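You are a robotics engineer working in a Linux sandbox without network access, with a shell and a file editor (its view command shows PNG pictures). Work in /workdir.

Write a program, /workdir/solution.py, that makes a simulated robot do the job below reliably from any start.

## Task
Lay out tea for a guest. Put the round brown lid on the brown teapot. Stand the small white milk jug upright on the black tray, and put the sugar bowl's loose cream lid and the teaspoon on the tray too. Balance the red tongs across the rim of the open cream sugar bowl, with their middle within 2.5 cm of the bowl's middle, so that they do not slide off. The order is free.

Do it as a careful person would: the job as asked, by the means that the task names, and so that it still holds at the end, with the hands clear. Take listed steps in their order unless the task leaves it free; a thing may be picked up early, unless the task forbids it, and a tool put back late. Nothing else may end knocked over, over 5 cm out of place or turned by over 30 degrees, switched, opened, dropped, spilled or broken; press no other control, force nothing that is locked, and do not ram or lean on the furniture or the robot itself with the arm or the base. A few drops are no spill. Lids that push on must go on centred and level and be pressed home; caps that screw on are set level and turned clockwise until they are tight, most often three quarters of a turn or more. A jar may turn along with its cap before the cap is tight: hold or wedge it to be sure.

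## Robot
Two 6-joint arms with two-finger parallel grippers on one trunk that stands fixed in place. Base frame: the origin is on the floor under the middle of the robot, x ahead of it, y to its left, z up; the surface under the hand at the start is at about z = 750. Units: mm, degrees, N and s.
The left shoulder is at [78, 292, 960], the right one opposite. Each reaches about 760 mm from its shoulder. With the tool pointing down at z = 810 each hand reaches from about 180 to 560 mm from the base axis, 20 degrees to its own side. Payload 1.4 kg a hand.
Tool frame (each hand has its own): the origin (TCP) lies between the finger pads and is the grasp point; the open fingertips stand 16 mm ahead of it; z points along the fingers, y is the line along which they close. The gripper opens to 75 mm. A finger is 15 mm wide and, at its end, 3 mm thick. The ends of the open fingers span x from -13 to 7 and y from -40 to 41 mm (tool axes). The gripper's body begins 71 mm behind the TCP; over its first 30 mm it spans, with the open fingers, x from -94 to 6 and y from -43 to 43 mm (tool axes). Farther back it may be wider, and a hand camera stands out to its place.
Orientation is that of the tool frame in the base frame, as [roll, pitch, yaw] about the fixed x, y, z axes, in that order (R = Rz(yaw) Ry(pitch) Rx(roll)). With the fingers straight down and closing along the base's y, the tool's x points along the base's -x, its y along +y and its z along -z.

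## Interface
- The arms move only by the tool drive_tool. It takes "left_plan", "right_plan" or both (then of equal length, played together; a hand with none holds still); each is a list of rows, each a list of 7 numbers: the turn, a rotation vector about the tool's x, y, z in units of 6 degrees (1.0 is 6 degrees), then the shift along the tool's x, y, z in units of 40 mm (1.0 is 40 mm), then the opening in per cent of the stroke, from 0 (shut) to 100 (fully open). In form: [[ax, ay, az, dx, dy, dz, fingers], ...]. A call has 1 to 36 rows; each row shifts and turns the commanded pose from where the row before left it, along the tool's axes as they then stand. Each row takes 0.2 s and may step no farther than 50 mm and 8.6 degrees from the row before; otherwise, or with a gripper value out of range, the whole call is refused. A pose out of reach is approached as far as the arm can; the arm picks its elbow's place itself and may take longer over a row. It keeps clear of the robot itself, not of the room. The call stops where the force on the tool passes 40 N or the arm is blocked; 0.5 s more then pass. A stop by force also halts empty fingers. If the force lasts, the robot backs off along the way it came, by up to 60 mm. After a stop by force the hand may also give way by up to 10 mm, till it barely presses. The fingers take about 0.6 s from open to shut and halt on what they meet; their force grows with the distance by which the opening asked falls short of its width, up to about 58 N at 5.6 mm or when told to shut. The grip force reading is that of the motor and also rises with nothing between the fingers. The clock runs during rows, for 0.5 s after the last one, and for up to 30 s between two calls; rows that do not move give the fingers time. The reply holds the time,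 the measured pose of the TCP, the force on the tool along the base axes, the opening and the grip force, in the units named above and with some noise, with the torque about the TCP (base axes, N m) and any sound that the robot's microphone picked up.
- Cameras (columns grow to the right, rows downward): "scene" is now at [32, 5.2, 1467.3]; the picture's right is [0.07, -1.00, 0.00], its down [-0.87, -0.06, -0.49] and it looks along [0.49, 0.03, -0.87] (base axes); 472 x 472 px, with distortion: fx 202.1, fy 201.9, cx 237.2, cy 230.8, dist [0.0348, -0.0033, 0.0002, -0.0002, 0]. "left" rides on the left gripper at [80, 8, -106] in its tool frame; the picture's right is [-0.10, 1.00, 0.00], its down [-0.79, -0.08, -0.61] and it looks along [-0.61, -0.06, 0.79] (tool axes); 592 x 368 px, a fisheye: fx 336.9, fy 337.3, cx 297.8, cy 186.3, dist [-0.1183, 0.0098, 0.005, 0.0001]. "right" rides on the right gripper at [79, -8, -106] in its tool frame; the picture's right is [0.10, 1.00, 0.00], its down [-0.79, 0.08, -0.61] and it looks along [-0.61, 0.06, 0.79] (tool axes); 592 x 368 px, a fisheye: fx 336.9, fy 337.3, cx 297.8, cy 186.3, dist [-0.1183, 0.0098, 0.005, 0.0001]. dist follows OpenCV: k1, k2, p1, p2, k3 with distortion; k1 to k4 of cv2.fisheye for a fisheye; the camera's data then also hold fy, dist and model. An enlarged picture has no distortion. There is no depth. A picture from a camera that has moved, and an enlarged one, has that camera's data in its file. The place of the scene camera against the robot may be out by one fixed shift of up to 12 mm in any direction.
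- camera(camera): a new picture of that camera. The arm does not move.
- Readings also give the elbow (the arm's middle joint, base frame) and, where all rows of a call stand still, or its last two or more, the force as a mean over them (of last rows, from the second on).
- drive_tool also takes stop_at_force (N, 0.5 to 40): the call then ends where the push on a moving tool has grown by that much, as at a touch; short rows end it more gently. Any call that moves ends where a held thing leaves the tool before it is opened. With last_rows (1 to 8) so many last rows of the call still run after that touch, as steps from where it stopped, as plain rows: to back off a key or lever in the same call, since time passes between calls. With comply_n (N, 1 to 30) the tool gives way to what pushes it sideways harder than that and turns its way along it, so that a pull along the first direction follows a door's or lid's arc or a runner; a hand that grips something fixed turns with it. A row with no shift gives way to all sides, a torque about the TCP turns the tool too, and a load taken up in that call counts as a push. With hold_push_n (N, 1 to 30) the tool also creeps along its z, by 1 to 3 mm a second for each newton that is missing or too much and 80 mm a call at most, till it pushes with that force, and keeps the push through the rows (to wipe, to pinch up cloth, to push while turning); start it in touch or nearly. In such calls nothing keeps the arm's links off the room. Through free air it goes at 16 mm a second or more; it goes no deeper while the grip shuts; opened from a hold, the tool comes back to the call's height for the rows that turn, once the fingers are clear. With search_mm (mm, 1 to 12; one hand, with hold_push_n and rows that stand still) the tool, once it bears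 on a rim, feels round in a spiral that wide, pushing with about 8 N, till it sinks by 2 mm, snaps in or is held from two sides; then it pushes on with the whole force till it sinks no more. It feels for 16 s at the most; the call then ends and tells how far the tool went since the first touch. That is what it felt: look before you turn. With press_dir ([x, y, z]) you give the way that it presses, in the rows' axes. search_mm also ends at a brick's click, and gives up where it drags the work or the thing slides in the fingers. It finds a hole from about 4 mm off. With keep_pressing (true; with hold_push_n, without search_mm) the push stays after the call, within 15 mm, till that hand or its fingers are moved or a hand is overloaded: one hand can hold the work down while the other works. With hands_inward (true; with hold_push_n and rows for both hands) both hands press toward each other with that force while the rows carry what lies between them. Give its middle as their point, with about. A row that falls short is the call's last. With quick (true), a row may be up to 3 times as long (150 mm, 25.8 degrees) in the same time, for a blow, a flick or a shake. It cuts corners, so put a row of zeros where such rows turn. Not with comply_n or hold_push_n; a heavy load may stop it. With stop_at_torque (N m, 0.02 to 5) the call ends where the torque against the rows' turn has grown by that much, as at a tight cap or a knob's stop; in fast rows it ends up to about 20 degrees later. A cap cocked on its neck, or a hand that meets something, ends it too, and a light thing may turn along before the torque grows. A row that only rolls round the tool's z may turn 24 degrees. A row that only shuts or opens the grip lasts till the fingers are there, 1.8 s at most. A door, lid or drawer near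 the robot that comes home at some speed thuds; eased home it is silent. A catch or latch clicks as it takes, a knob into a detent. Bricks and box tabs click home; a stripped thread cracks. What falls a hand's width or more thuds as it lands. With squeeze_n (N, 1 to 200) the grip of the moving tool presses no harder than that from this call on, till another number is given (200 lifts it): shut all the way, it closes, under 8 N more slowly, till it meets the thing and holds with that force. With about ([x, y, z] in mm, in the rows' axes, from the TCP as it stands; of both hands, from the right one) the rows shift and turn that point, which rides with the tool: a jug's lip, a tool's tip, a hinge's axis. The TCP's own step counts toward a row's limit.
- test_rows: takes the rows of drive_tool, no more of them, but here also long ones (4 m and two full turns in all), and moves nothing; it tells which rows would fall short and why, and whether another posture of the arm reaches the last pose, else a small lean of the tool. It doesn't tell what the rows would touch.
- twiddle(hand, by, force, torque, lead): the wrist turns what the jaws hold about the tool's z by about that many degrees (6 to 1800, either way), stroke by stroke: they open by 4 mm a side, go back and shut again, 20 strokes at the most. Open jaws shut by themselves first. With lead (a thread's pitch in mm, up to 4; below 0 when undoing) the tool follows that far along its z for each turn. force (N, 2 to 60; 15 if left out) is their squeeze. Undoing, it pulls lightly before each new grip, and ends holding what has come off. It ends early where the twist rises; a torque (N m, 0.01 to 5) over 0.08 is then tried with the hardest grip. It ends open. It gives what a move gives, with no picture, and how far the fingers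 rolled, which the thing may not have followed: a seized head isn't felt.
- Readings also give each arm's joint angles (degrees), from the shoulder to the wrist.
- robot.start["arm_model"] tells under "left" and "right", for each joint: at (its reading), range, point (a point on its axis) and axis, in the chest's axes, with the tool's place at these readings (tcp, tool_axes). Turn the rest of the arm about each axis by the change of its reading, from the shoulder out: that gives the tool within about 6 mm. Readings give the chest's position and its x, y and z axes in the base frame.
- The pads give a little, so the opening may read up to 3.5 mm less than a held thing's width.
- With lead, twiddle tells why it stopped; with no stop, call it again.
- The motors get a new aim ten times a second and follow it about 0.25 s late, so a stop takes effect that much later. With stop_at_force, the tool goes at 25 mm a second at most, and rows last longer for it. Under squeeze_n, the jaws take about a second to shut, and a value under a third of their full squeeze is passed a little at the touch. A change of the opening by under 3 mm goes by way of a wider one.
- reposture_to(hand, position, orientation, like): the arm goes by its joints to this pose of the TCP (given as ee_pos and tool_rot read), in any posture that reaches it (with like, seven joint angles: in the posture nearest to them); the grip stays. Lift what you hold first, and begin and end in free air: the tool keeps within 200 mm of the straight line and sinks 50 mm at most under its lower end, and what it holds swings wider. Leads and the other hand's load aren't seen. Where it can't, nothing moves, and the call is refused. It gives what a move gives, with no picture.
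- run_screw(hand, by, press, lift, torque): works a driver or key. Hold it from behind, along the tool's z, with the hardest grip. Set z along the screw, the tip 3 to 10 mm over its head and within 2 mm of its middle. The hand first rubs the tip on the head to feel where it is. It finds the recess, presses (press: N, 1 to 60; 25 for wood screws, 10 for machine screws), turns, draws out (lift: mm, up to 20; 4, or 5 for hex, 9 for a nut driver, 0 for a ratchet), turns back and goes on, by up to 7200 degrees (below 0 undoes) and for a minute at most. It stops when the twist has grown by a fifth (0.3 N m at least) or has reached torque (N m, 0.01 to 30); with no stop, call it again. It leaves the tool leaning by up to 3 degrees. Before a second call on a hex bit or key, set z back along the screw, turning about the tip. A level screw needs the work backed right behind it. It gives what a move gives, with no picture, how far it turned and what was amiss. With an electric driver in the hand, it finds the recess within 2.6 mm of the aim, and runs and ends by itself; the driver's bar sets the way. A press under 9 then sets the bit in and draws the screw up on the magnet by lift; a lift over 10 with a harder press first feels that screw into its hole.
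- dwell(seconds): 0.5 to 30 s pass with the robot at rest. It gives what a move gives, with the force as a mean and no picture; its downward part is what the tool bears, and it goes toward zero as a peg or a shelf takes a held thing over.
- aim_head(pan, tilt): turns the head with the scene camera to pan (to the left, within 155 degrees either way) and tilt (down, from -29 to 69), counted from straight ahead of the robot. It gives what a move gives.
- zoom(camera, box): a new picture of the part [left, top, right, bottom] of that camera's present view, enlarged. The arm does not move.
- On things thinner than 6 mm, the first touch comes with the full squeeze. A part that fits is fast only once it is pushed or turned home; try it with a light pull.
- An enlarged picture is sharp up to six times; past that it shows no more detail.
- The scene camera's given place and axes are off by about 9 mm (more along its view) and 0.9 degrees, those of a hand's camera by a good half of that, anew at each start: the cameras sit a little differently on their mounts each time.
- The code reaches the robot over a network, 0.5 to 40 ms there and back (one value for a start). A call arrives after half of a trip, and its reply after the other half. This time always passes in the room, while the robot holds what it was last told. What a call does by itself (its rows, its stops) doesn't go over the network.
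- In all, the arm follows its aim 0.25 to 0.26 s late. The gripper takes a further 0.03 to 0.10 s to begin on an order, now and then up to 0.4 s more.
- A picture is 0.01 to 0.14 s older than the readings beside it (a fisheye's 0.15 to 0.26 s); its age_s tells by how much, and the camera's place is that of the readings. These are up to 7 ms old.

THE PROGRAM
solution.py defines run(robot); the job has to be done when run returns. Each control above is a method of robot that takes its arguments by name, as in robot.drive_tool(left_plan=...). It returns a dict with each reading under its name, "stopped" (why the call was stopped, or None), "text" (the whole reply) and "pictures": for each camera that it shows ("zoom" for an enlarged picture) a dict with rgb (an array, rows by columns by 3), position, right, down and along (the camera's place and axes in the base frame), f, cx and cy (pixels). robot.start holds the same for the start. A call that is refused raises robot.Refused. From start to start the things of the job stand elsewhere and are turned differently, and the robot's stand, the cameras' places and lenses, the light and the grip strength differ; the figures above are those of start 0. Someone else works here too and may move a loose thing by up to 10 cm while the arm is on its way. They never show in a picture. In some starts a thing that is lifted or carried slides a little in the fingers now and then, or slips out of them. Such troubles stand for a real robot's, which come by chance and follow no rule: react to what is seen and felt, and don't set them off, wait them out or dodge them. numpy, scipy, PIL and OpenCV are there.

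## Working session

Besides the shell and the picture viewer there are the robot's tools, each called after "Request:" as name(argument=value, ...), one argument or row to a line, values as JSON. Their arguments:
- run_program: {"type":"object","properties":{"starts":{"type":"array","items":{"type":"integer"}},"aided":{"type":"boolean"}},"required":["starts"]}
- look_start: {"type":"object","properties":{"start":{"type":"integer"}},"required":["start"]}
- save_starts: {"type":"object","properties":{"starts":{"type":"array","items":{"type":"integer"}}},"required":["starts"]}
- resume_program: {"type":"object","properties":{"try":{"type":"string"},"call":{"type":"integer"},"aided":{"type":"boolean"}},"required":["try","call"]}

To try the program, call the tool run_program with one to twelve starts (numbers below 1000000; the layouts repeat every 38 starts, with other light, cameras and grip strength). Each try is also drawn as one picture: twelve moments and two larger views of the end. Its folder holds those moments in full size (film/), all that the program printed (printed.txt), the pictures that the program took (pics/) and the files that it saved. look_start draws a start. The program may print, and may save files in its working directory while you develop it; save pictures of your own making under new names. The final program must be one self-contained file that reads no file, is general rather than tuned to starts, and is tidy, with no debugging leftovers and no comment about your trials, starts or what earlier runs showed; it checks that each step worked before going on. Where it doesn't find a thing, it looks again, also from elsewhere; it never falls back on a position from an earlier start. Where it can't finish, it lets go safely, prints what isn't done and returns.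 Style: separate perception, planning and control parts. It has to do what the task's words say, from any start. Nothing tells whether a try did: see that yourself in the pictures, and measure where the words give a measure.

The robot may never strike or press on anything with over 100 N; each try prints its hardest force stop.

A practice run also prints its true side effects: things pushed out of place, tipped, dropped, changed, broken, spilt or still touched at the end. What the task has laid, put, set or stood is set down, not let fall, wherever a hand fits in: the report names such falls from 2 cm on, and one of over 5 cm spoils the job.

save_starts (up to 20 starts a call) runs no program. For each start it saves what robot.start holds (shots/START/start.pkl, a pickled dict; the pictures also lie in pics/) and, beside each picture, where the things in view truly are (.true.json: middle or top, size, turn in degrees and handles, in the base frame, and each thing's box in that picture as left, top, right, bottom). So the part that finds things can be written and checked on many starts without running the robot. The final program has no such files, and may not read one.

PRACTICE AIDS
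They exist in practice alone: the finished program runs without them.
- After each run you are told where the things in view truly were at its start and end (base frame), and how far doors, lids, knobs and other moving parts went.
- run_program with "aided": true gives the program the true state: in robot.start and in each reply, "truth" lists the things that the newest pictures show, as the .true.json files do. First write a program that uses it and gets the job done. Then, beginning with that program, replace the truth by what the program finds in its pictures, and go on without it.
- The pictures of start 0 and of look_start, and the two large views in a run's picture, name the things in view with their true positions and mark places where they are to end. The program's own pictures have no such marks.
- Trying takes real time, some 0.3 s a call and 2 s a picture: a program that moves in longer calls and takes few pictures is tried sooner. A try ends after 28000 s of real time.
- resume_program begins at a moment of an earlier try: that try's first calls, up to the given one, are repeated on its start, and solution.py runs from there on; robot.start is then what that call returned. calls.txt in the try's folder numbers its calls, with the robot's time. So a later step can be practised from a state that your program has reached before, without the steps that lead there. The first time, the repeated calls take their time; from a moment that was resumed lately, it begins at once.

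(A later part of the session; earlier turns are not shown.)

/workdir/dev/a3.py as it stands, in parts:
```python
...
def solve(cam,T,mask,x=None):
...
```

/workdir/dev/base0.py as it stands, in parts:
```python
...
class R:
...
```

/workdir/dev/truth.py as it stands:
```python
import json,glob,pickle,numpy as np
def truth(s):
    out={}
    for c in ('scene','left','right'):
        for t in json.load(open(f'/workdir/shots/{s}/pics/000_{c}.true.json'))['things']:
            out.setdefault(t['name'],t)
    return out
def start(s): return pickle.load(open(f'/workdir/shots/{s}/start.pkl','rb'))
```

View /workdir/start0/pics/000_scene.png

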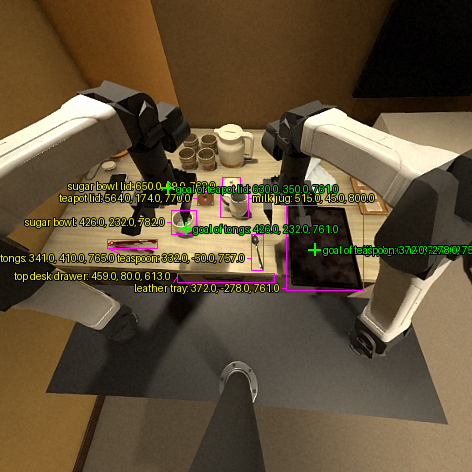

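```bash
cd /workdir; ls v runs/009_start49 runs/009_start49/pics | head -120; python3 -c "
import sys; sys.path.insert(0,'dev')
from truth import *
import json
T=truth(0)
for k,v in T.items(): print(v)
"
```

```text
runs/009_start49:
calls.txt
film
film.png
log.pkl
out.txt
pics
printed.txt
solution.py

runs/009_start49/pics:
000_left.json
000_left.png
000_right.json
000_right.png
000_scene.json
000_scene.png
003_scene.json
003_scene.png
004_zoom.json
004_zoom.png
005_zoom.json
005_zoom.png
006_zoom.json
006_zoom.png
007_zoom.json
007_zoom.png
008_zoom.json
008_zoom.png
009_zoom.json
009_zoom.png
010_zoom.json
010_zoom.png
011_zoom.json
011_zoom.png
012_zoom.json
012_zoom.png
013_zoom.json
013_zoom.png
014_zoom.json
014_zoom.png
015_zoom.json
015_zoom.png
016_zoom.json
016_zoom.png
017_zoom.json
017_zoom.png
018_zoom.json
018_zoom.png
021_left.json
021_left.png
025_left.json
025_left.png
028_left.json
028_left.png
033_right.json
033_right.png
037_right.json
037_right.png
040_right.json
040_right.png

v:
a.png
scenes0.png
scenes1.png
scenes2.png
{'name': 'teapot lid', 'centre': [564.0, 174.0, 770.0], 'size': [73.0, 73.0, 40.0], 'yaw': 173.0, 'tilt': 0, 'foot_top_z': [750.0, 790.0], 'handles': [[564.0, 174.0, 786.0]], 'box': [197, 192, 213, 205]}
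{'name': 'teapot', 'centre': [627.0, 350.0, 797.0], 'size': [213.0, 117.0, 94.0], 'yaw': 0.0, 'tilt': 0, 'foot_top_z': [750.0, 844.0], 'handles': [[728.0, 350.0, 804.0]]}
{'name': 'milk jug', 'centre': [515.0, 45.0, 800.0], 'size': [115.0, 75.0, 100.0], 'yaw': 75.0, 'tilt': 0, 'foot_top_z': [750.0, 850.0], 'handles': [[529.0, 97.0, 814.0]], 'box': [220, 190, 248, 217]}
{'name': 'tea tray', 'top': [372.0, -278.0, 755.0], 'size': [310.0, 212.0], 'yaw': -1.0}
{'name': 'sugar bowl lid', 'centre': [650.0, 69.0, 768.0], 'size': [78.0, 78.0, 36.0], 'yaw': -95.0, 'tilt': 0, 'foot_top_z': [750.0, 786.0], 'handles': [[650.0, 69.0, 782.0]], 'box': [222, 177, 240, 191]}
{'name': 'teaspoon', 'centre': [332.0, -50.0, 757.0], 'size': [140.0, 29.0, 14.0], 'yaw': 14.0, 'tilt': 0, 'foot_top_z': [750.0, 764.0], 'handles': [[313.0, -55.0, 757.0]], 'box': [251, 234, 263, 270]}
{'name': 'tongs', 'centre': [341.0, 410.0, 765.0], 'size': [165.0, 33.0, 30.0], 'yaw': -90.0, 'tilt': 0, 'foot_top_z': [750.0, 780.0], 'handles': [[332.0, 427.0, 765.0]], 'box': [107, 239, 157, 248]}
{'name': 'sugar bowl', 'centre': [426.0, 232.0, 782.0], 'size': [89.0, 89.0, 65.0], 'yaw': 124.0, 'tilt': 0, 'foot_top_z': [750.0, 815.0], 'box': [171, 210, 196, 234]}
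{'name': 'leather tray', 'centre': [372.0, -278.0, 761.0], 'size': [322.0, 224.0, 22.0], 'yaw': -1.0, 'tilt': 0, 'foot_top_z': [750.0, 771.0], 'box': [286, 205, 363, 290]}
{'name': 'top desk drawer', 'centre': [459.0, 80.0, 613.0], 'handles': [[254.0, 80.0, 643.0]], 'moves': 'slides', 'axis': [-1.0, 0.0, 0.0], 'now': 0.0, 'shut_open': [0.0, 360.0], 'box': [177, 273, 274, 282]}
```

```bash
mkdir -p /workdir/parts; cd /workdir; cat > parts/a_head.py <<'EOF'
"""Lay out tea for a guest with a two-armed robot.

The file has five parts: geometry, perception, calibration, planning and control; the job itself
comes last. Lengths are in mm and angles in degrees, in the robot's base frame unless stated.
"""
import copy
from dataclasses import dataclass, field, replace

import cv2
import numpy as np
from scipy.ndimage import map_coordinates
from scipy.optimize import least_squares
from scipy.spatial.transform import Rotation

# ======================================================================================
# Geometry
# ======================================================================================

HANDS = ('left', 'right')
DESK = 750.0
UP = np.array([0.0, 0.0, 1.0])


def vec(*values):
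    return np.array(values, float)


def turn(rotvec):
    """Rotation matrix of a rotation vector in degrees."""
    return cv2.Rodrigues(np.radians(np.asarray(rotvec, float)))[0]


def rotvec_of(matrix):
    return np.degrees(Rotation.from_matrix(matrix).as_rotvec())


def yawed(angle):
    return turn([0.0, 0.0, angle])


def heading(angle):
    """Level unit vector(s) at the given yaw."""
    a = np.radians(angle)
    return np.stack([np.cos(a), np.sin(a), 0 * a], -1)


def bearing(v):
    return np.degrees(np.arctan2(v[..., 1], v[..., 0]))


def wrap(angle):
    return (angle + 180.0) % 360.0 - 180.0


def level(v):
    return np.asarray(v, float) * [1.0, 1.0, 0.0]


def span(v):
    """Level length of vector(s)."""
    return np.hypot(v[..., 0], v[..., 1])


def pointing(yaw, pitch):
    """Tool axes with the fingers `pitch` off straight down towards `yaw`, closing level."""
    yaw, pitch = np.broadcast_arrays(np.radians(yaw), np.radians(pitch))
    cy, sy, cp, sp = np.cos(yaw), np.sin(yaw), np.cos(pitch), np.sin(pitch)
    return np.stack([np.stack([-cp * cy, -cp * sy, -sp], -1),
                     np.stack([-sy, cy, 0 * cy], -1),
                     np.stack([sp * cy, sp * sy, -cp], -1)], -1)


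@dataclass
class Pose:
    """A place `p` and axes `R` (as columns)."""
    p: np.ndarray
    R: np.ndarray

    def __matmul__(self, other):
        return Pose(self.p + self.R @ other.p, self.R @ other.R)

    def inverse(self):
        return Pose(-self.R.T @ self.p, self.R.T)

    def apply(self, points):
        return np.asarray(points) @ self.R.T + self.p

    def local(self, points):
        return (np.asarray(points) - self.p) @ self.R

    def shifted(self, by):
        return Pose(self.p + by, self.R)

    def toward(self, other, share):
        return Pose(self.p + share * (other.p - self.p), turn(share * rotvec_of(other.R @ self.R.T)) @ self.R)
EOF
cat > parts/b_view.py <<'EOF'


# ======================================================================================
# Perception
# ======================================================================================

class View:
    """A picture with its camera: projects points, casts rays and holds derived images."""

    def __init__(self, picture):
        self.rgb = np.asarray(picture['rgb'], np.float32)
        u, _, v = np.linalg.svd(np.c_[picture['right'], picture['down'], picture['along']])
        self.pose = Pose(vec(*picture['position']), u @ v)
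        self.focal = vec(picture['f'], picture.get('fy', picture['f']))
        self.centre = vec(picture['cx'], picture['cy'])
        self.dist = picture.get('dist')
        self.fisheye = picture.get('model') == 'fisheye'
        self.valid = np.ones(self.rgb.shape[:2], bool)
        self.layers = {}

    def seen_from(self, pose):
        """The same picture, taken to be seen from another camera pose."""
        other = copy.copy(self)
        other.pose = pose
        return other

    def project(self, points):
        q = self.pose.local(points)
        x, y, z, k = q[..., 0], q[..., 1], q[..., 2], self.dist
        if self.fisheye:
            r = np.hypot(x, y)
            t = np.minimum(np.arctan2(r, z), 1.6)
            scale = t * (1 + k[0] * t**2 + k[1] * t**4 + k[2] * t**6 + k[3] * t**8) / np.maximum(r, 1e-9)
            u, v = x * scale, y * scale
        else:
            u, v = x / np.maximum(z, 1.0), y / np.maximum(z, 1.0)
            if k is not None:
                r2 = np.minimum(u * u + v * v, 5.0)
                scale = 1 + k[0] * r2 + k[1] * r2**2 + k[4] * r2**3
                u, v = (u * scale + 2 * k[2] * u * v + k[3] * (r2 + 2 * u * u),
                        v * scale + k[2] * (r2 + 2 * v * v) + 2 * k[3] * u * v)
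        return np.stack([u, v], -1) * self.focal + self.centre

    def rays(self, pixels):
        n, k = (np.atleast_2d(pixels) - self.centre) / self.focal, self.dist
        if self.fisheye:
            r = np.linalg.norm(n, axis=1)
            t = r.copy()
            for _ in range(20):
                t = r / (1 + k[0] * t**2 + k[1] * t**4 + k[2] * t**6 + k[3] * t**8)
            d = np.c_[n * (np.sin(t) / np.maximum(r, 1e-9))[:, None], np.cos(t)]
        else:
            if k is not None:
                n = cv2.undistortPoints(n[:, None], np.eye(3), np.array(k))[:, 0]
            d = np.c_[n, np.ones(len(n))]
        return d / np.linalg.norm(d, axis=1)[:, None] @ self.pose.R.T

    def at_height(self, pixels, z):
        d = self.rays(pixels)
        return self.pose.p + d * ((z - self.pose.p[2]) / d[:, 2])[:, None]

    def shows(self, pixels, border=1):
        height, width = self.valid.shape
        u, v = pixels[..., 0], pixels[..., 1]
        inside = (u >= border) & (u <= width - 1 - border) & (v >= border) & (v <= height - 1 - border)
        return inside & self.valid[np.clip(v, 0, height - 1).astype(int), np.clip(u, 0, width - 1).astype(int)]

    def sample(self, image, pixels):
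        """Values of an image of this view at a grid of pixels."""
        pixels = np.clip(pixels, -9, 9999).astype(np.float32)
        return cv2.remap(image, pixels[..., 0], pixels[..., 1], cv2.INTER_LINEAR, borderMode=cv2.BORDER_REPLICATE)


def plan_view(views, eye, x_range, y_range, step=1.0, z=DESK):
    """Redraw views that share one eye as if it looked straight down; a pixel is `step` mm at height z."""
    xs, ys = np.arange(x_range[1], x_range[0], -step), np.arange(y_range[1], y_range[0], -step)
    grid = np.stack(np.broadcast_arrays(xs[:, None], ys[None, :], z), -1)
    total, weight = np.zeros(grid.shape, np.float32), np.zeros(grid.shape[:2], np.float32)
    for view in views:
        pixels = view.project(grid)
        size = vec(*view.rgb.shape[1::-1])
        inward = np.minimum(pixels, size - pixels).min(-1)
        w = view.shows(pixels) * np.clip(inward / 20, 0.01, 1) * (view.focal[0] / 200) ** 4
        total += w[..., None] * view.sample(view.rgb, pixels)
        weight += w
    plan = View(dict(rgb=total / np.maximum(weight, 1e-9)[..., None], position=eye,
                     right=[0, -1, 0], down=[-1, 0, 0], along=[0, 0, -1], f=(eye[2] - z) / step,
                     cx=(ys[0] - eye[1]) / step, cy=(xs[0] - eye[0]) / step))
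    plan.valid = weight > 0
    return plan


def match_exposure(tile, overview):
    """Scale an enlarged picture's colours to those of the whole picture."""
    height, width = tile.rgb.shape[:2]
    pixels = np.stack(np.meshgrid(np.arange(4.0, width, 8), np.arange(4.0, height, 8)), -1)
    there = overview.project(tile.pose.p + 1000 * tile.rays(pixels.reshape(-1, 2))).reshape(pixels.shape)
    own = tile.sample(cv2.GaussianBlur(tile.rgb, (0, 0), 3), pixels).reshape(-1, 3)
    other = overview.sample(overview.rgb, there).reshape(-1, 3)
    good = (np.minimum(own, other).min(1) > 25) & (np.maximum(own, other).max(1) < 240)
    if good.sum() > 50:
        tile.rgb = tile.rgb * np.median(other[good] / own[good], 0)
EOF
cat > dev/lib.py <<'EOF'
import sys,glob,pickle,time,json
sys.path.insert(0,'/workdir/dev')
for _f in sorted(glob.glob('/workdir/parts/[a-y]_*.py')): exec(compile(open(_f).read(),_f,'exec'))
from truth import truth as _truth
def truth(s): return _truth(s%38)
np.set_printoptions(precision=2,suppress=True,linewidth=170)
def load(run): return pickle.load(open(f'/workdir/runs/{run}/log.pkl','rb'))
def pic(d): return View(next(iter(d['pictures'].values())))
def u8(im): return np.ascontiguousarray(np.clip(im,0,255).astype(np.uint8))
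def draw(im,uv,s=1,col=(0,255,0),r=14):
    for u in np.atleast_2d(uv):
        if np.all(np.abs(u)<1e4): cv2.circle(im,tuple(int(k) for k in np.round(((u+.5)*s-.5)*16)),r,col,-1,cv2.LINE_AA,4)
def save(name,ims,n):
    ims=[u8(i if i.ndim==3 else np.dstack([i]*3)) for i in ims]; h=max(i.shape[0] for i in ims); w=max(i.shape[1] for i in ims)
    ims=[np.pad(i,((0,h-i.shape[0]),(0,w-i.shape[1]),(0,0))) for i in ims]
    ims+=[ims[0]*0]*(-len(ims)%n)
    cv2.imwrite('/workdir/v/'+name+'.png',np.vstack([np.hstack(ims[i:i+n]) for i in range(0,len(ims),n)])[:,:,::-1])
S9=[45,49,51,53,57,65,69,70,71,72,73,74]
EOF
cat > dev/t1.py <<'EOF'
from lib import *
ims=[]
for s in S9[1:7]:
    L=load(f'009_start{s}'); ov=[pic(d) for t,d in L if t=='scene'][0]; tiles=[pic(d) for t,d in L if t=='tile']
    t0=time.time()
    for t in tiles: match_exposure(t,ov)
    P=plan_view(tiles+[ov],ov.pose.p,(130,880),(-560,720),1.5); print(time.time()-t0)
    ims.append(P.rgb)
save('a',ims,2)
EOF
cd dev; python3 t1.py
```

```text
0.4594087600708008
0.399782657623291
0.4040987491607666
0.4069225788116455
0.38809800148010254
0.4018523693084717
```

View /workdir/v/a.png

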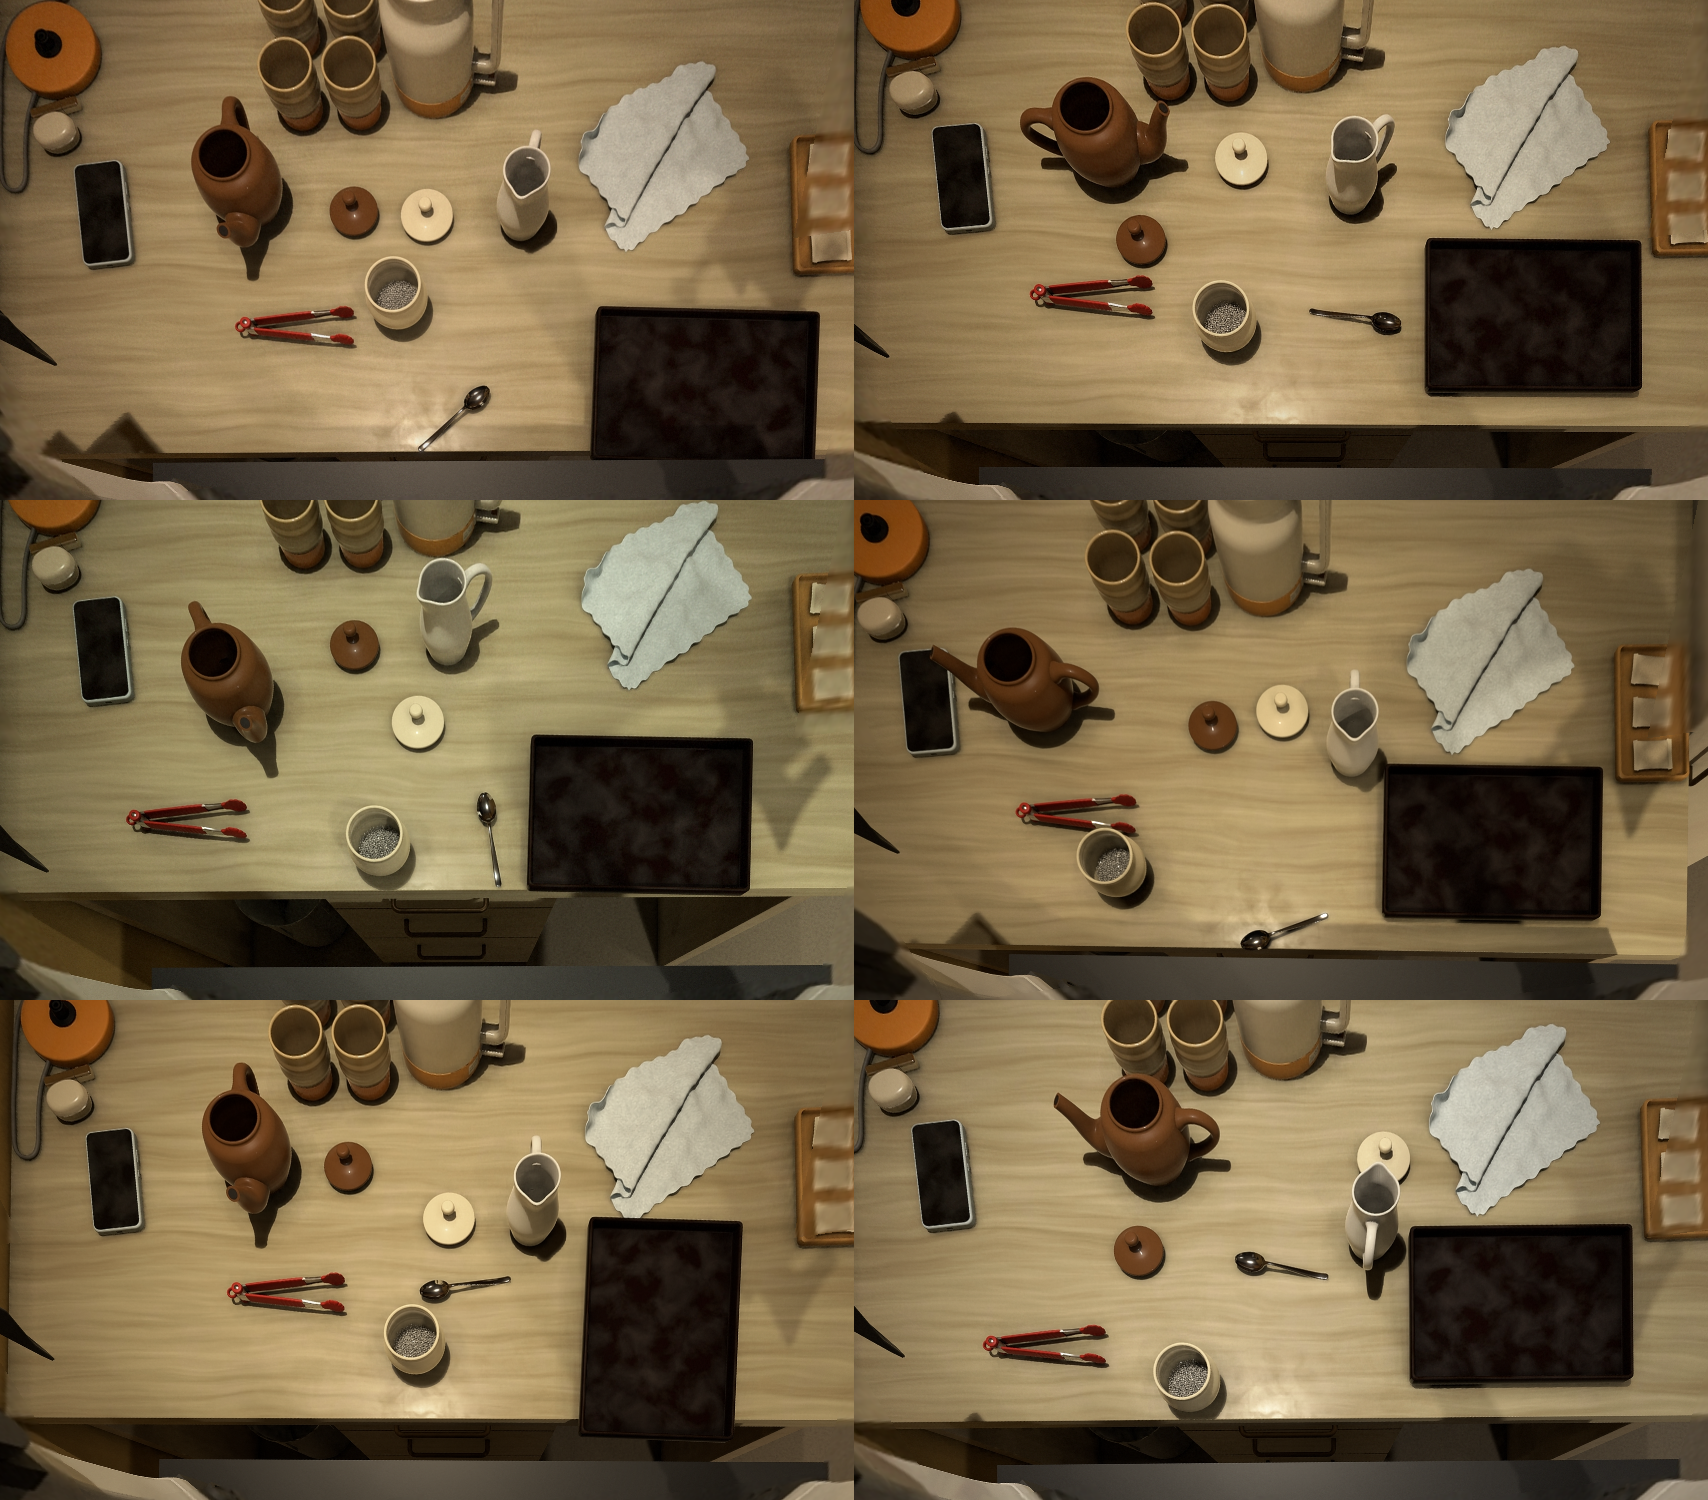

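```bash
cd /workdir/dev; cat > t2.py <<'EOF'
from lib import *
ims=[]
for s in (49,57):
    L=load(f'009_start{s}')
    ims+=[pic(d).rgb for t,d in L if t.startswith('cam ')]
save('a',ims,3)
EOF
python3 t2.py
```

```text
(no output)
```

View /workdir/v/a.png

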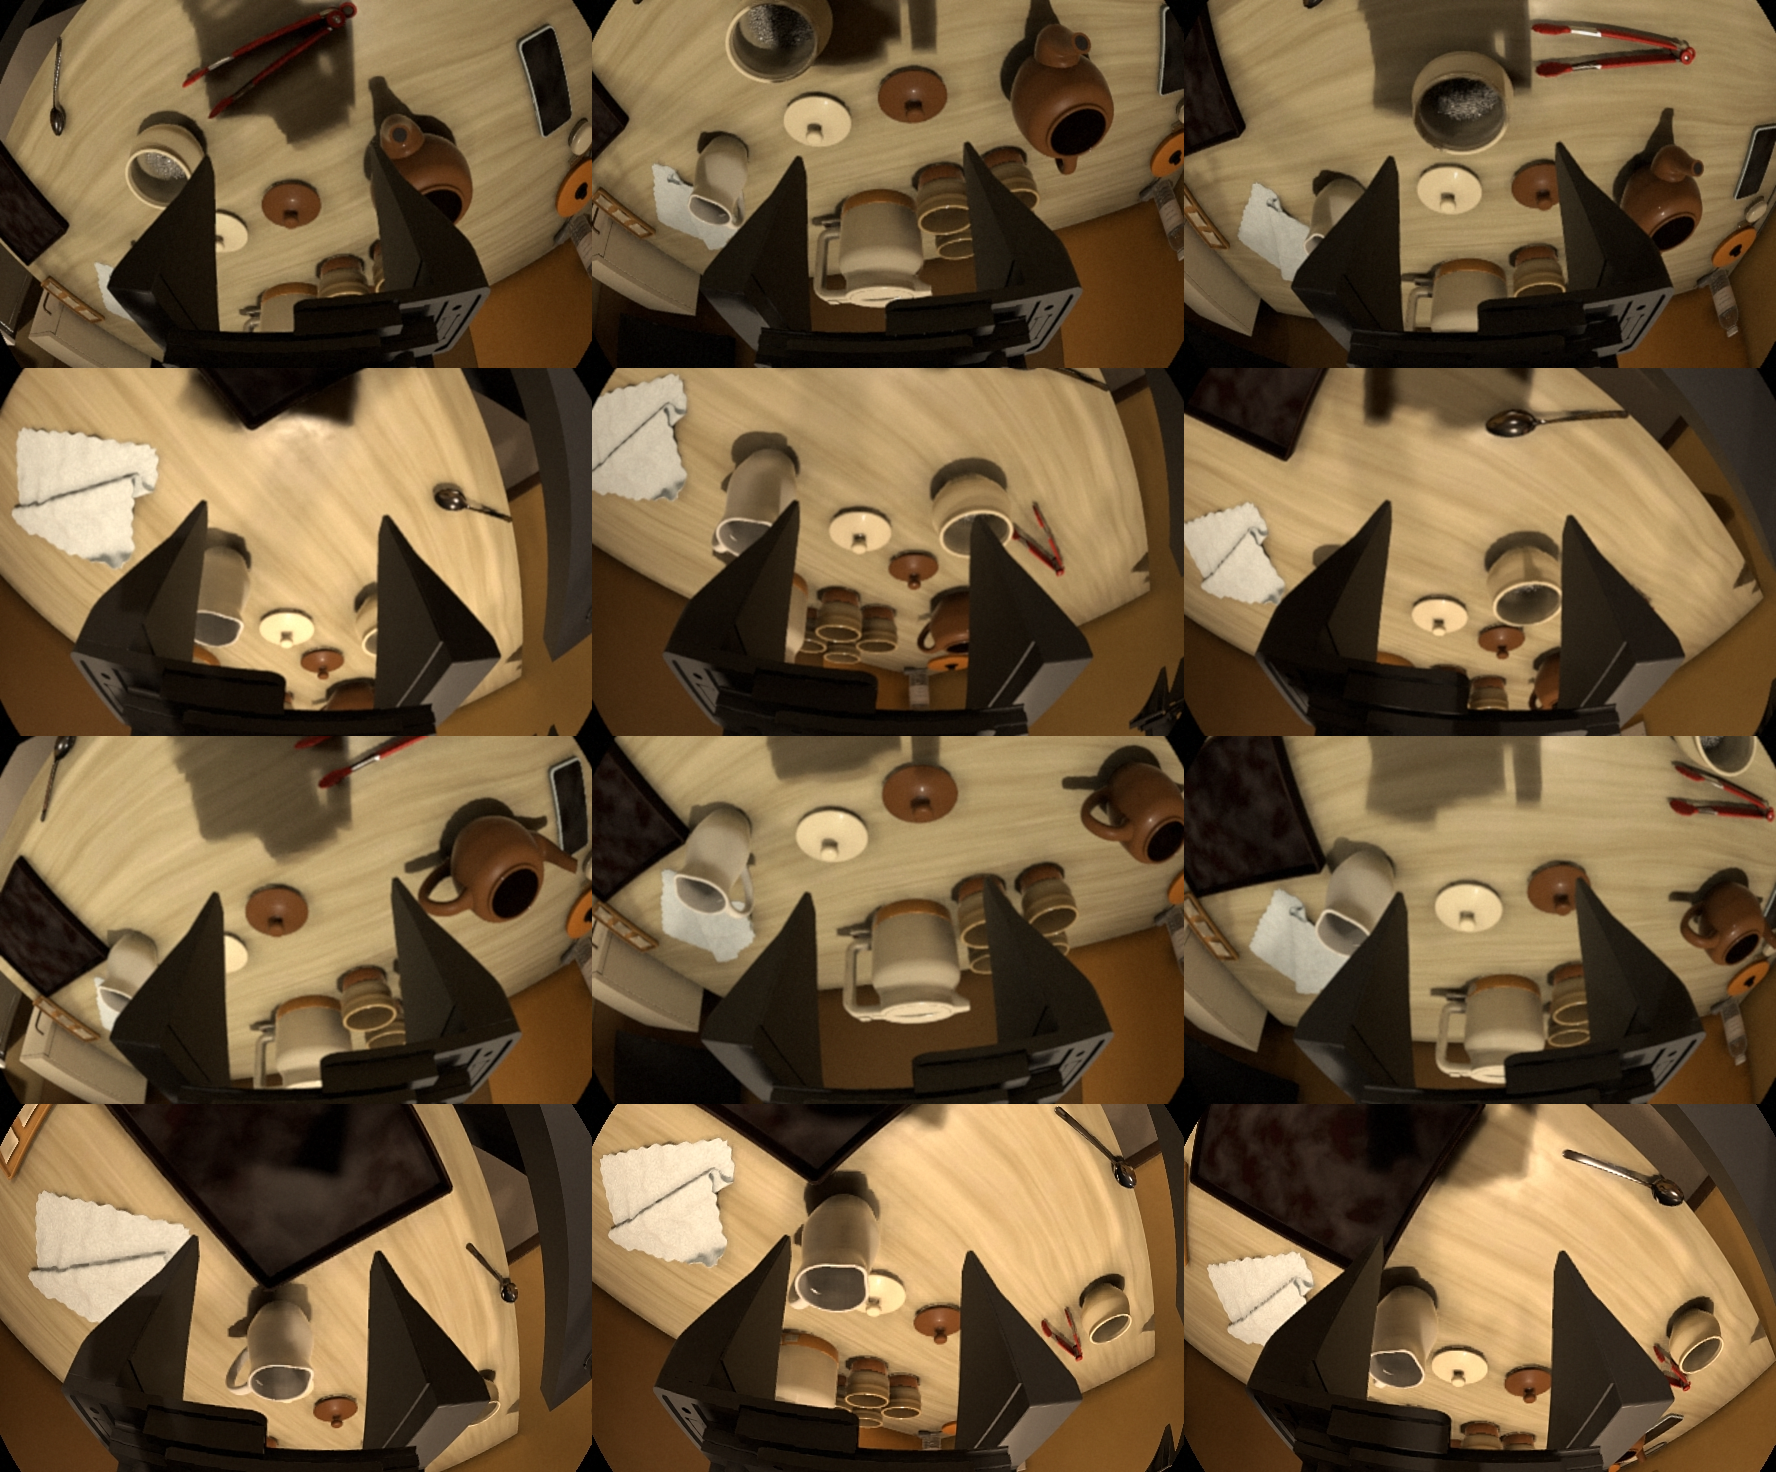

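```bash
cd /workdir/dev; cat > t3.py <<'EOF'
from lib import *
import os
def plan_of(s):
    f=f'/tmp/plan{s}.pkl'
    L=load(f'009_start{s}'); ov=[pic(d) for t,d in L if t=='scene'][0]; tiles=[pic(d) for t,d in L if t=='tile']
    for t in tiles: match_exposure(t,ov)
    return plan_view(tiles+[ov],ov.pose.p,(130,900),(-560,720),1.0)
if __name__=='__main__':
    ims=[]
    for s in (57,69):
        P=plan_of(s); w=np.median(P.rgb[250:620:4,100:850:4].reshape(-1,3),0); print(w)
        im=np.log(cv2.GaussianBlur(P.rgb,(0,0),1)/w+.05)
        for F in (im.mean(2)*80+170,(im[...,0]-im[...,1])*160+80,(im[...,2]-im[...,0])*200+128):
            ims.append(cv2.resize(F,None,fx=.66,fy=.66,interpolation=cv2.INTER_AREA))
    save('a',[ims[i] for i in (0,3,1,4,2,5)],2)
EOF
python3 t3.py
```

```text
[154.   129.17  86.26]
[178.69 156.94 113.81]
```

View /workdir/v/a.png

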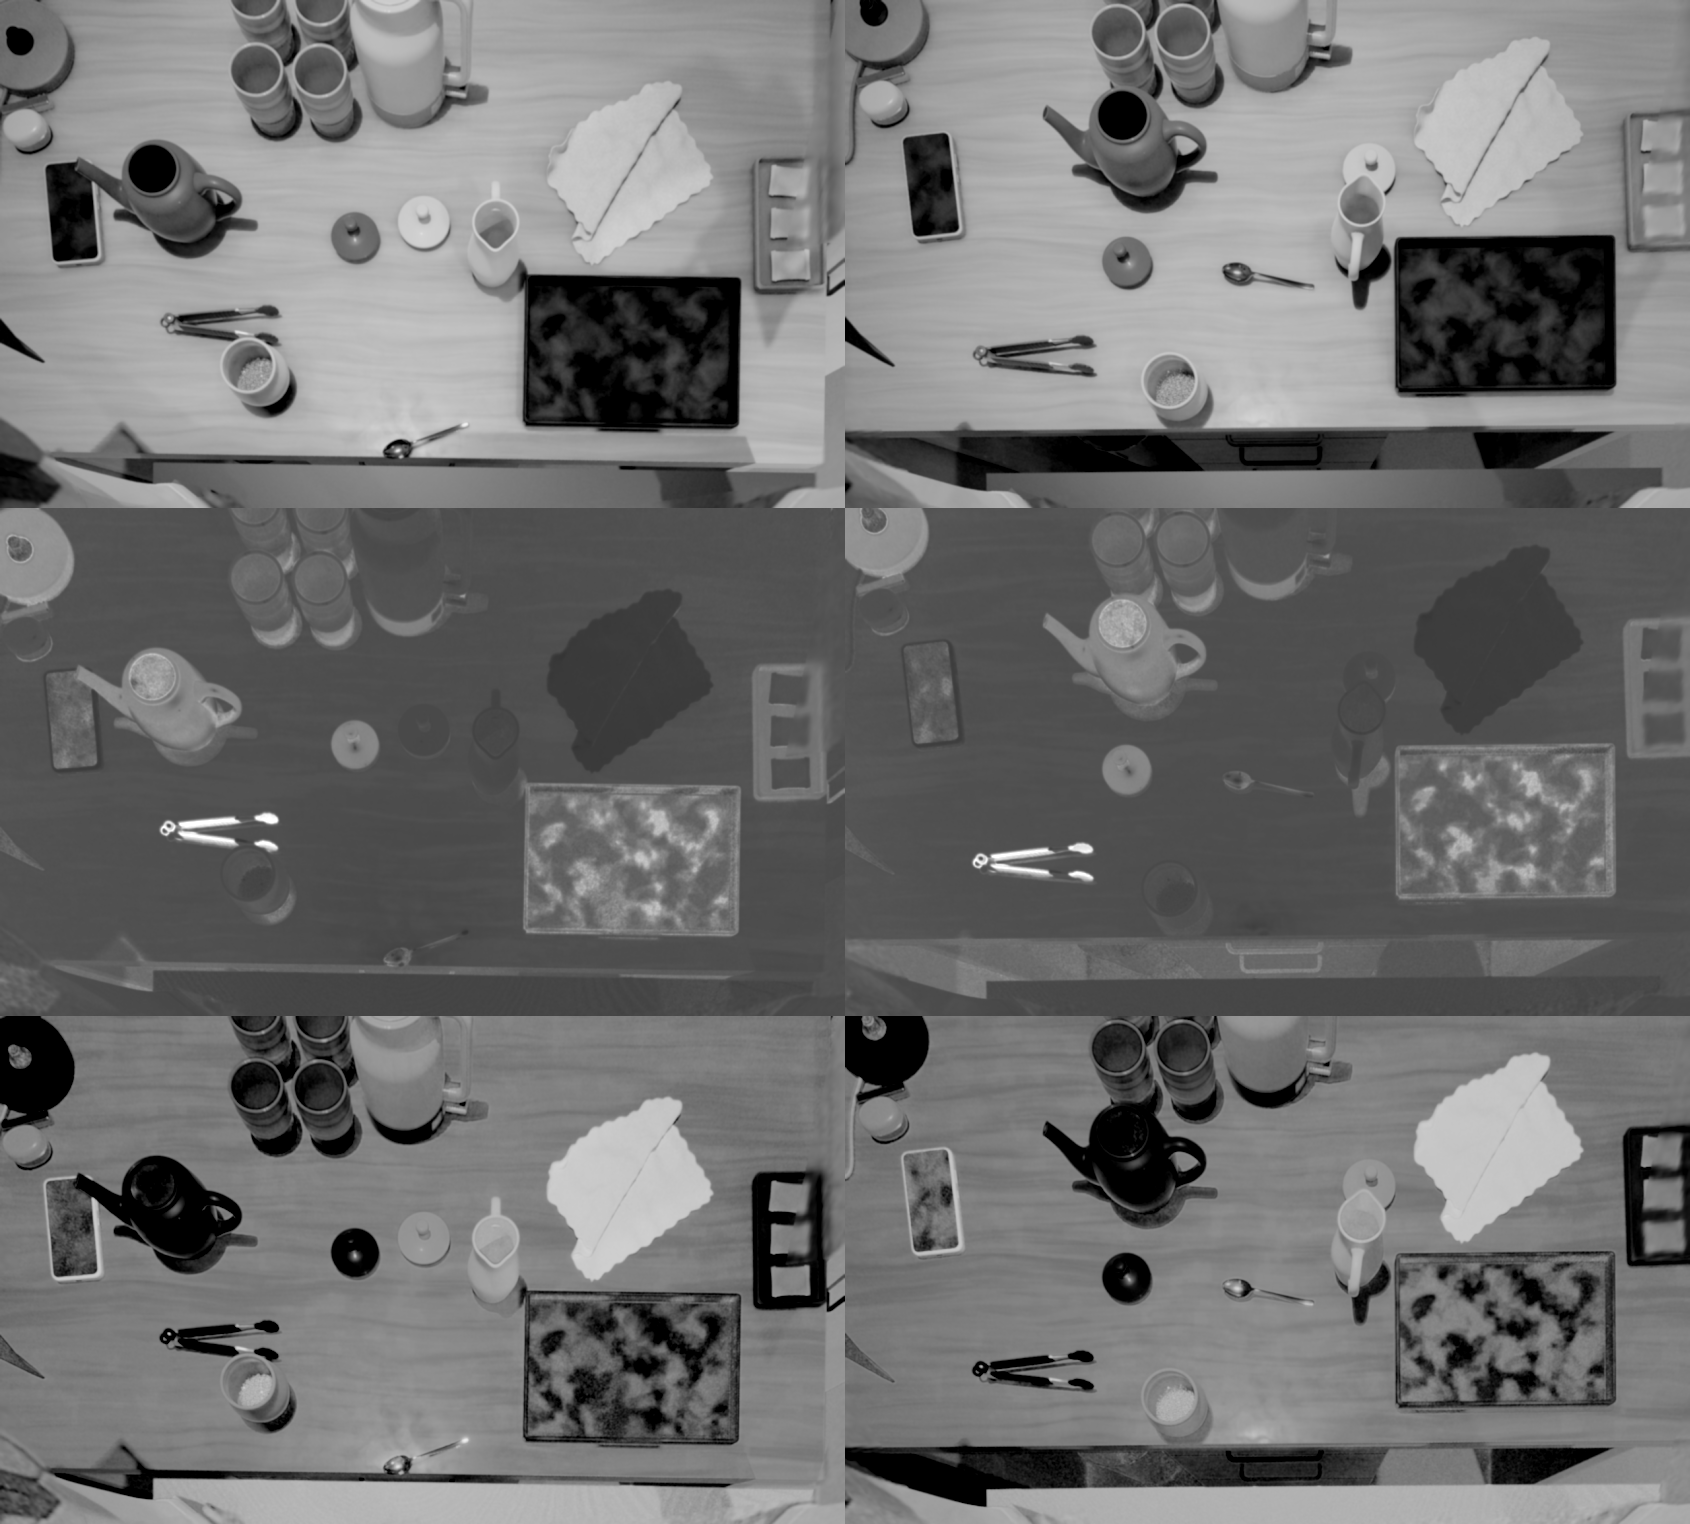

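```bash
cd /workdir; python3 - <<'EOF'
s=open('parts/b_view.py').read()
s=s.replace('''    def sample(self, image, pixels):
        """Values of an image of this view at a grid of pixels."""
        pixels = np.clip(pixels, -9, 9999).astype(np.float32)
        return cv2.remap(image, pixels[..., 0], pixels[..., 1], cv2.INTER_LINEAR, borderMode=cv2.BORDER_REPLICATE)
''','''    def layer(self, name):
        """One colour feature as an image, on a log scale on which the desk is about zero."""
        if name not in self.layers:
            self.layers[name] = np.ascontiguousarray(LAYERS[name](self), np.float32)
        return self.layers[name]

    def values(self, name, points):
        """A layer's values at 3D points; NaN where they are out of view."""
        pixels = self.project(points)
        return np.where(self.shows(pixels), sample(self.layer(name), pixels), np.nan)


def sample(image, pixels):
    grid = np.clip(pixels, -9, 9999).astype(np.float32).reshape(-1, pixels.shape[-2], 2)
    found = cv2.remap(image, grid[..., 0], grid[..., 1], cv2.INTER_LINEAR, borderMode=cv2.BORDER_REPLICATE)
    return found.reshape(pixels.shape[:-1] + image.shape[2:])


def blur(image, sigma):
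    return cv2.GaussianBlur(image, (0, 0), sigma)


def log_colour(view):
    """Log colour relative to the desk, which is the commonest of the brighter colours."""
    pixels = view.rgb[view.valid][::7]
    desk = np.median(pixels[pixels.sum(1) >= np.percentile(pixels.sum(1), 45)], 0)
    return np.log((blur(view.rgb, 0.8) / desk + 0.07) / 1.07)


def oddness(view):
    """How far a pixel stands out from its neighbourhood, as thin bright or dark metal does."""
    light, blue = view.layer('light'), view.layer('blue')
    usual = cv2.medianBlur(np.clip(light * 60 + 180, 0, 255).astype(np.uint8), 41) / np.float32(60) - 3
    usual_blue = cv2.medianBlur(np.clip(blue * 120 + 128, 0, 255).astype(np.uint8), 41) / np.float32(120) - 128 / 120
    return np.minimum(np.abs(light - usual) + np.maximum(blue - usual_blue, 0), 0.6) / 0.6


LAYERS = {
    'colour': log_colour,
    'light': lambda v: np.log(np.exp(v.layer('colour')).mean(2)),
    'dark': lambda v: -v.layer('light'),
    'red': lambda v: v.layer('colour')[..., 0] - v.layer('colour')[..., 1],
    'blue': lambda v: v.layer('colour')[..., 2] - v.layer('colour')[..., 0],
    'brown': lambda v: ramp(v.layer('red'), 0.15, 0.3) * ramp(v.layer('blue'), -0.25, -0.45),
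    'scarlet': lambda v: ramp(v.layer('red'), 0.6, 1.1),
    'black': lambda v: ramp(v.layer('light'), -0.8, -1.4),
    'odd': oddness,
}


def ramp(x, zero, one):
    return np.clip((x - zero) / (one - zero), 0.0, 1.0)
''')
s=s.replace("view.sample(view.rgb, pixels)","sample(view.rgb, pixels)").replace("tile.sample(cv2.GaussianBlur(tile.rgb, (0, 0), 3), pixels)","sample(blur(tile.rgb, 3), pixels)").replace("overview.sample(","sample(")
open('parts/b_view.py','w').write(s)
EOF
cat > parts/c_rims.py <<'EOF'


# ---- Round things are found and measured by their rims ----

TEAPOT, POT_LID, JUG, BOWL_LID, BOWL, TONGS, SPOON, TRAY = (
    'teapot', 'teapot lid', 'milk jug', 'sugar bowl lid', 'sugar bowl', 'tongs', 'teaspoon', 'tray')


@dataclass(frozen=True)
class Edge:
    """The outer (side 1) or inner (side -1) outline of a ring-shaped rim; `layer` is higher inside it."""
    radius: float
    tube: float
    height: float
    side: int
    layer: str


RIMS = {
    POT_LID: (Edge(34.3, 2.0, 8.5, 1, 'red'),),
    BOWL_LID: (Edge(37.2, 2.0, 8.0, 1, 'light'),),
    TEAPOT: (Edge(34.7, 2.0, 91.2, -1, 'dark'),),
    BOWL: (Edge(37.4, 2.0, 63.0, -1, 'dark'), Edge(36.9, 2.0, 63.0, 1, 'light')),
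    JUG: (Edge(29.7, 1.5, 98.5, -1, 'dark'), Edge(29.3, 1.5, 98.5, 1, 'light')),
}
ROUND = heading(np.arange(0.0, 360.0, 5.0))


def outline(view, edge, pose):
    """Pixels of a rim's outline for a thing at `pose`, with their outward normals."""
    circle = edge.radius * ROUND + edge.height * UP
    sight = circle - pose.local(view.pose.p)
    across = np.abs(sight[:, 2:]) * ROUND + (sight * ROUND).sum(1, keepdims=True) * UP
    across /= np.linalg.norm(across, axis=1, keepdims=True)
    pixels = view.project(pose.apply(circle + edge.side * edge.tube * across))
    along = np.roll(pixels, -1, 0) - np.roll(pixels, 1, 0)
    normals = np.c_[along[:, 1], -along[:, 0]] / (np.linalg.norm(along, axis=1, keepdims=True) + 1e-9)
    return pixels, normals * np.sign(((pixels - pixels.mean(0)) * normals).sum())


def trace(view, edge, pose, reach):
    """Rays, in the camera's axes, through the steps in the picture within `reach` pixels of the outline."""
    pixels, normals = outline(view, edge, pose)
    steps = np.arange(-reach - 1, reach + 1.01, 0.5)
    probes = pixels[:, None] + steps[None, :, None] * normals[:, None]
    profile = map_coordinates(view.layer(edge.layer), [probes[..., 1], probes[..., 0]], order=1)
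    fall = profile[:, :-2] - profile[:, 2:]
    best = np.argmax(fall * np.exp(-0.5 * (steps[1:-1] / reach) ** 2), 1)
    rows, inner = np.arange(len(fall)), np.clip(best, 1, fall.shape[1] - 2)
    before, peak, after = fall[rows, inner - 1], fall[rows, inner], fall[rows, inner + 1]
    fine = np.clip(0.5 * (before - after) / np.minimum(before - 2 * peak + after, -1e-6), -1, 1)
    good = view.shows(probes).all(1) & (best == inner) & (peak > 0.015)
    found = pixels + (steps[1:-1][inner] + 0.5 * fine)[:, None] * normals
    return view.rays(found)[good] @ view.pose.R


def rim_gaps(camera, rays, edge, pose):
    """By how many radians each ray of a camera misses the rim's outline."""
    eye, d = pose.local(camera.p), rays @ camera.R.T @ pose.R
    reach = (edge.height - eye[2]) / np.minimum(d[:, 2], -0.05)
    hit = eye + reach[:, None] * d
    r = span(hit) + 1e-9
    outward = (d[:, :2] * hit[:, :2]).sum(1) / r
    return ((r - edge.radius) * np.abs(d[:, 2]) / np.hypot(outward, d[:, 2]) - edge.side * edge.tube) / reach


@dataclass
class Sighting:
    """A round thing as measured in one view; `support` is the share of its rim that the picture bears out."""
    pose: Pose
    support: float
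    traces: list


def fit_rim(view, name, guess, rise=0.0, lean=0.0, reaches=(5, 3, 2)):
    """Fit a round thing's pose to its rim; `rise` (mm) and `lean` (degrees) say how far those may differ."""
    pivot = RIMS[name][0].height * UP
    spread = vec(20.0, 20.0, max(rise, 0.01), max(lean, 0.01), max(lean, 0.01))
    scale = view.focal[0]

    def posed(x):
        R = guess.R @ turn([x[3], x[4], 0.0])
        return Pose(guess.apply(pivot + x[:3]) - R @ pivot, R)

    def gaps(x):
        pose = posed(x * spread)
        return scale * np.concatenate([rim_gaps(view.pose, rays, edge, pose) for edge, rays in traces])

    x = np.zeros(5)
    for reach in reaches:
        traces = [(edge, trace(view, edge, posed(x * spread), reach)) for edge in RIMS[name]]
        for _ in range(4):
            miss = gaps(x)
            slope = np.stack([gaps(x + 0.01 * e) - miss for e in np.eye(5)], 1) / 0.01
            weight = 2 / (1 + (miss / (0.3 * reach)) ** 2)
            x -= np.linalg.solve(slope.T * weight @ slope + np.eye(5), slope.T @ (weight * miss) + x)
    pose = posed(x * spread)
    traces = [(edge, rays[np.abs(scale * rim_gaps(view.pose, rays, edge, pose)) < 0.9]) for edge, rays in traces]
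    return Sighting(pose, np.mean([len(rays) for _, rays in traces]) / len(ROUND), traces)


def slopes(view, layer):
    """Directions in which a layer falls, as two images of at most unit length."""
    key = 'slopes ' + layer
    if key not in view.layers:
        dy, dx = np.gradient(blur(view.layer(layer), 1.2))
        length = np.hypot(dx, dy) + 0.012
        view.layers[key] = np.stack([-dx, -dy]) / length * view.valid
    return view.layers[key]


def rim_votes(view, name, pose, reach=None):
    """How well the rim fits, from -1 to 1, when shifted by whole pixels; the middle is the unshifted rim.

    With no `reach` the result is as large as the picture and holds the fit of a rim centred on each pixel.
    """
    votes = 0.0
    for edge in RIMS[name]:
        pixels, normals = outline(view, edge, pose)
        middle = np.round(view.project(pose.apply(edge.height * UP))).astype(int)
        offsets = np.clip(np.round(pixels).astype(int) - middle, -300, 300)
        half = np.abs(offsets).max()
        for image, weights in zip(slopes(view, edge.layer), normals.T):
            kernel = np.zeros((2 * half + 1,) * 2, np.float32)
            np.add.at(kernel, (offsets[:, 1] + half, offsets[:, 0] + half), weights / len(ROUND) / len(RIMS[name]))
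            if reach is None:
                votes = votes + cv2.filter2D(image, -1, kernel, borderType=cv2.BORDER_CONSTANT)
            else:
                size = 2 * (reach + half) + 1
                shift = np.float32([[1, 0, reach + half - middle[0]], [0, 1, reach + half - middle[1]]])
                votes = votes + cv2.matchTemplate(cv2.warpAffine(image, shift, (size, size)), kernel, cv2.TM_CCORR)
    return votes


def peaks(image, count, apart):
    """The pixels of the highest values, at least `apart` pixels from each other."""
    image, found = image.copy(), []
    for _ in range(count):
        pixel = cv2.minMaxLoc(image)[3]
        found.append(vec(*pixel))
        cv2.circle(image, pixel, apart, -9.0, -1)
    return found


def standing(x, y, z=DESK, yaw=0.0):
    return Pose(vec(x, y, z), yawed(yaw))


def disc_colour(view, pose, height, inner, outer):
    """Median light, red and blue over a ring-shaped patch of a thing."""
    points = pose.apply(np.linspace(inner, outer, 6)[:, None, None] * ROUND[::2] + height * UP)
    return vec(*[np.nanmedian(np.r_[view.values(name, points).ravel(), 0]) for name in ('light', 'red', 'blue')])
EOF
cd dev; cat > t4.py <<'EOF'
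from lib import *
from t3 import plan_of
OFF={'teapot':2.8,'milk jug':-18.45}
def tpose(T,n):
    t=T[n];a=np.radians(t['yaw']);o=OFF.get(n,0); return standing(t['centre'][0]+o*np.cos(a),t['centre'][1]+o*np.sin(a),t['foot_top_z'][0],t['yaw'])
if __name__=='__main__':
  out={n:[] for n in RIMS}
  for s in S9:
    P=plan_of(s); T=truth(s)
    for n in RIMS:
        t0=time.time()
        V=rim_votes(P,n,standing(500,100)); h=RIMS[n][0].height
        for px in peaks(V,7,20):
            p=P.at_height(px,DESK+h)[0]; f=fit_rim(P,n,standing(p[0],p[1]))
            good=span(f.pose.p-tpose(T,n).p)<32; r=RIMS[n][0].radius
            out[n].append((good,s,np.r_[f.pose.p[:2],V[int(px[1]),int(px[0])],f.support,disc_colour(P,f.pose,h,8,r-7),disc_colour(P,f.pose,h,r+6,r+14)]))
    print(s,time.time()-t0)
  for n in RIMS:
    print(n)
    G=np.array([o[2] for o in out[n] if o[0] and o[2][3]>.4]); print(len(G),'min',G.min(0)[2:],'\n   max',G.max(0)[2:])
    B=sorted([o for o in out[n] if not o[0]],key=lambda o:-o[2][3])
    for o in B[:24:3]: print('  bad',o[1],o[2])
EOF
python3 t4.py
```

```text
Traceback (most recent call last):
  File "/workdir/dev/t4.py", line 9, in <module>
    P=plan_of(s); T=truth(s)
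  File "/workdir/dev/t3.py", line 5, in plan_of
    L=load(f'009_start{s}'); ov=[pic(d) for t,d in L if t=='scene'][0]; tiles=[pic(d) for t,d in L if t=='tile']
  File "/workdir/dev/lib.py", line 7, in load
    def load(run): return pickle.load(open(f'/workdir/runs/{run}/log.pkl','rb'))
                                      ~~~~^^^^^^^^^^^^^^^^^^^^^^^^^^^^^^^^^^^^^
FileNotFoundError: [Errno 2] No such file or directory: '/workdir/runs/009_start45/log.pkl'
```

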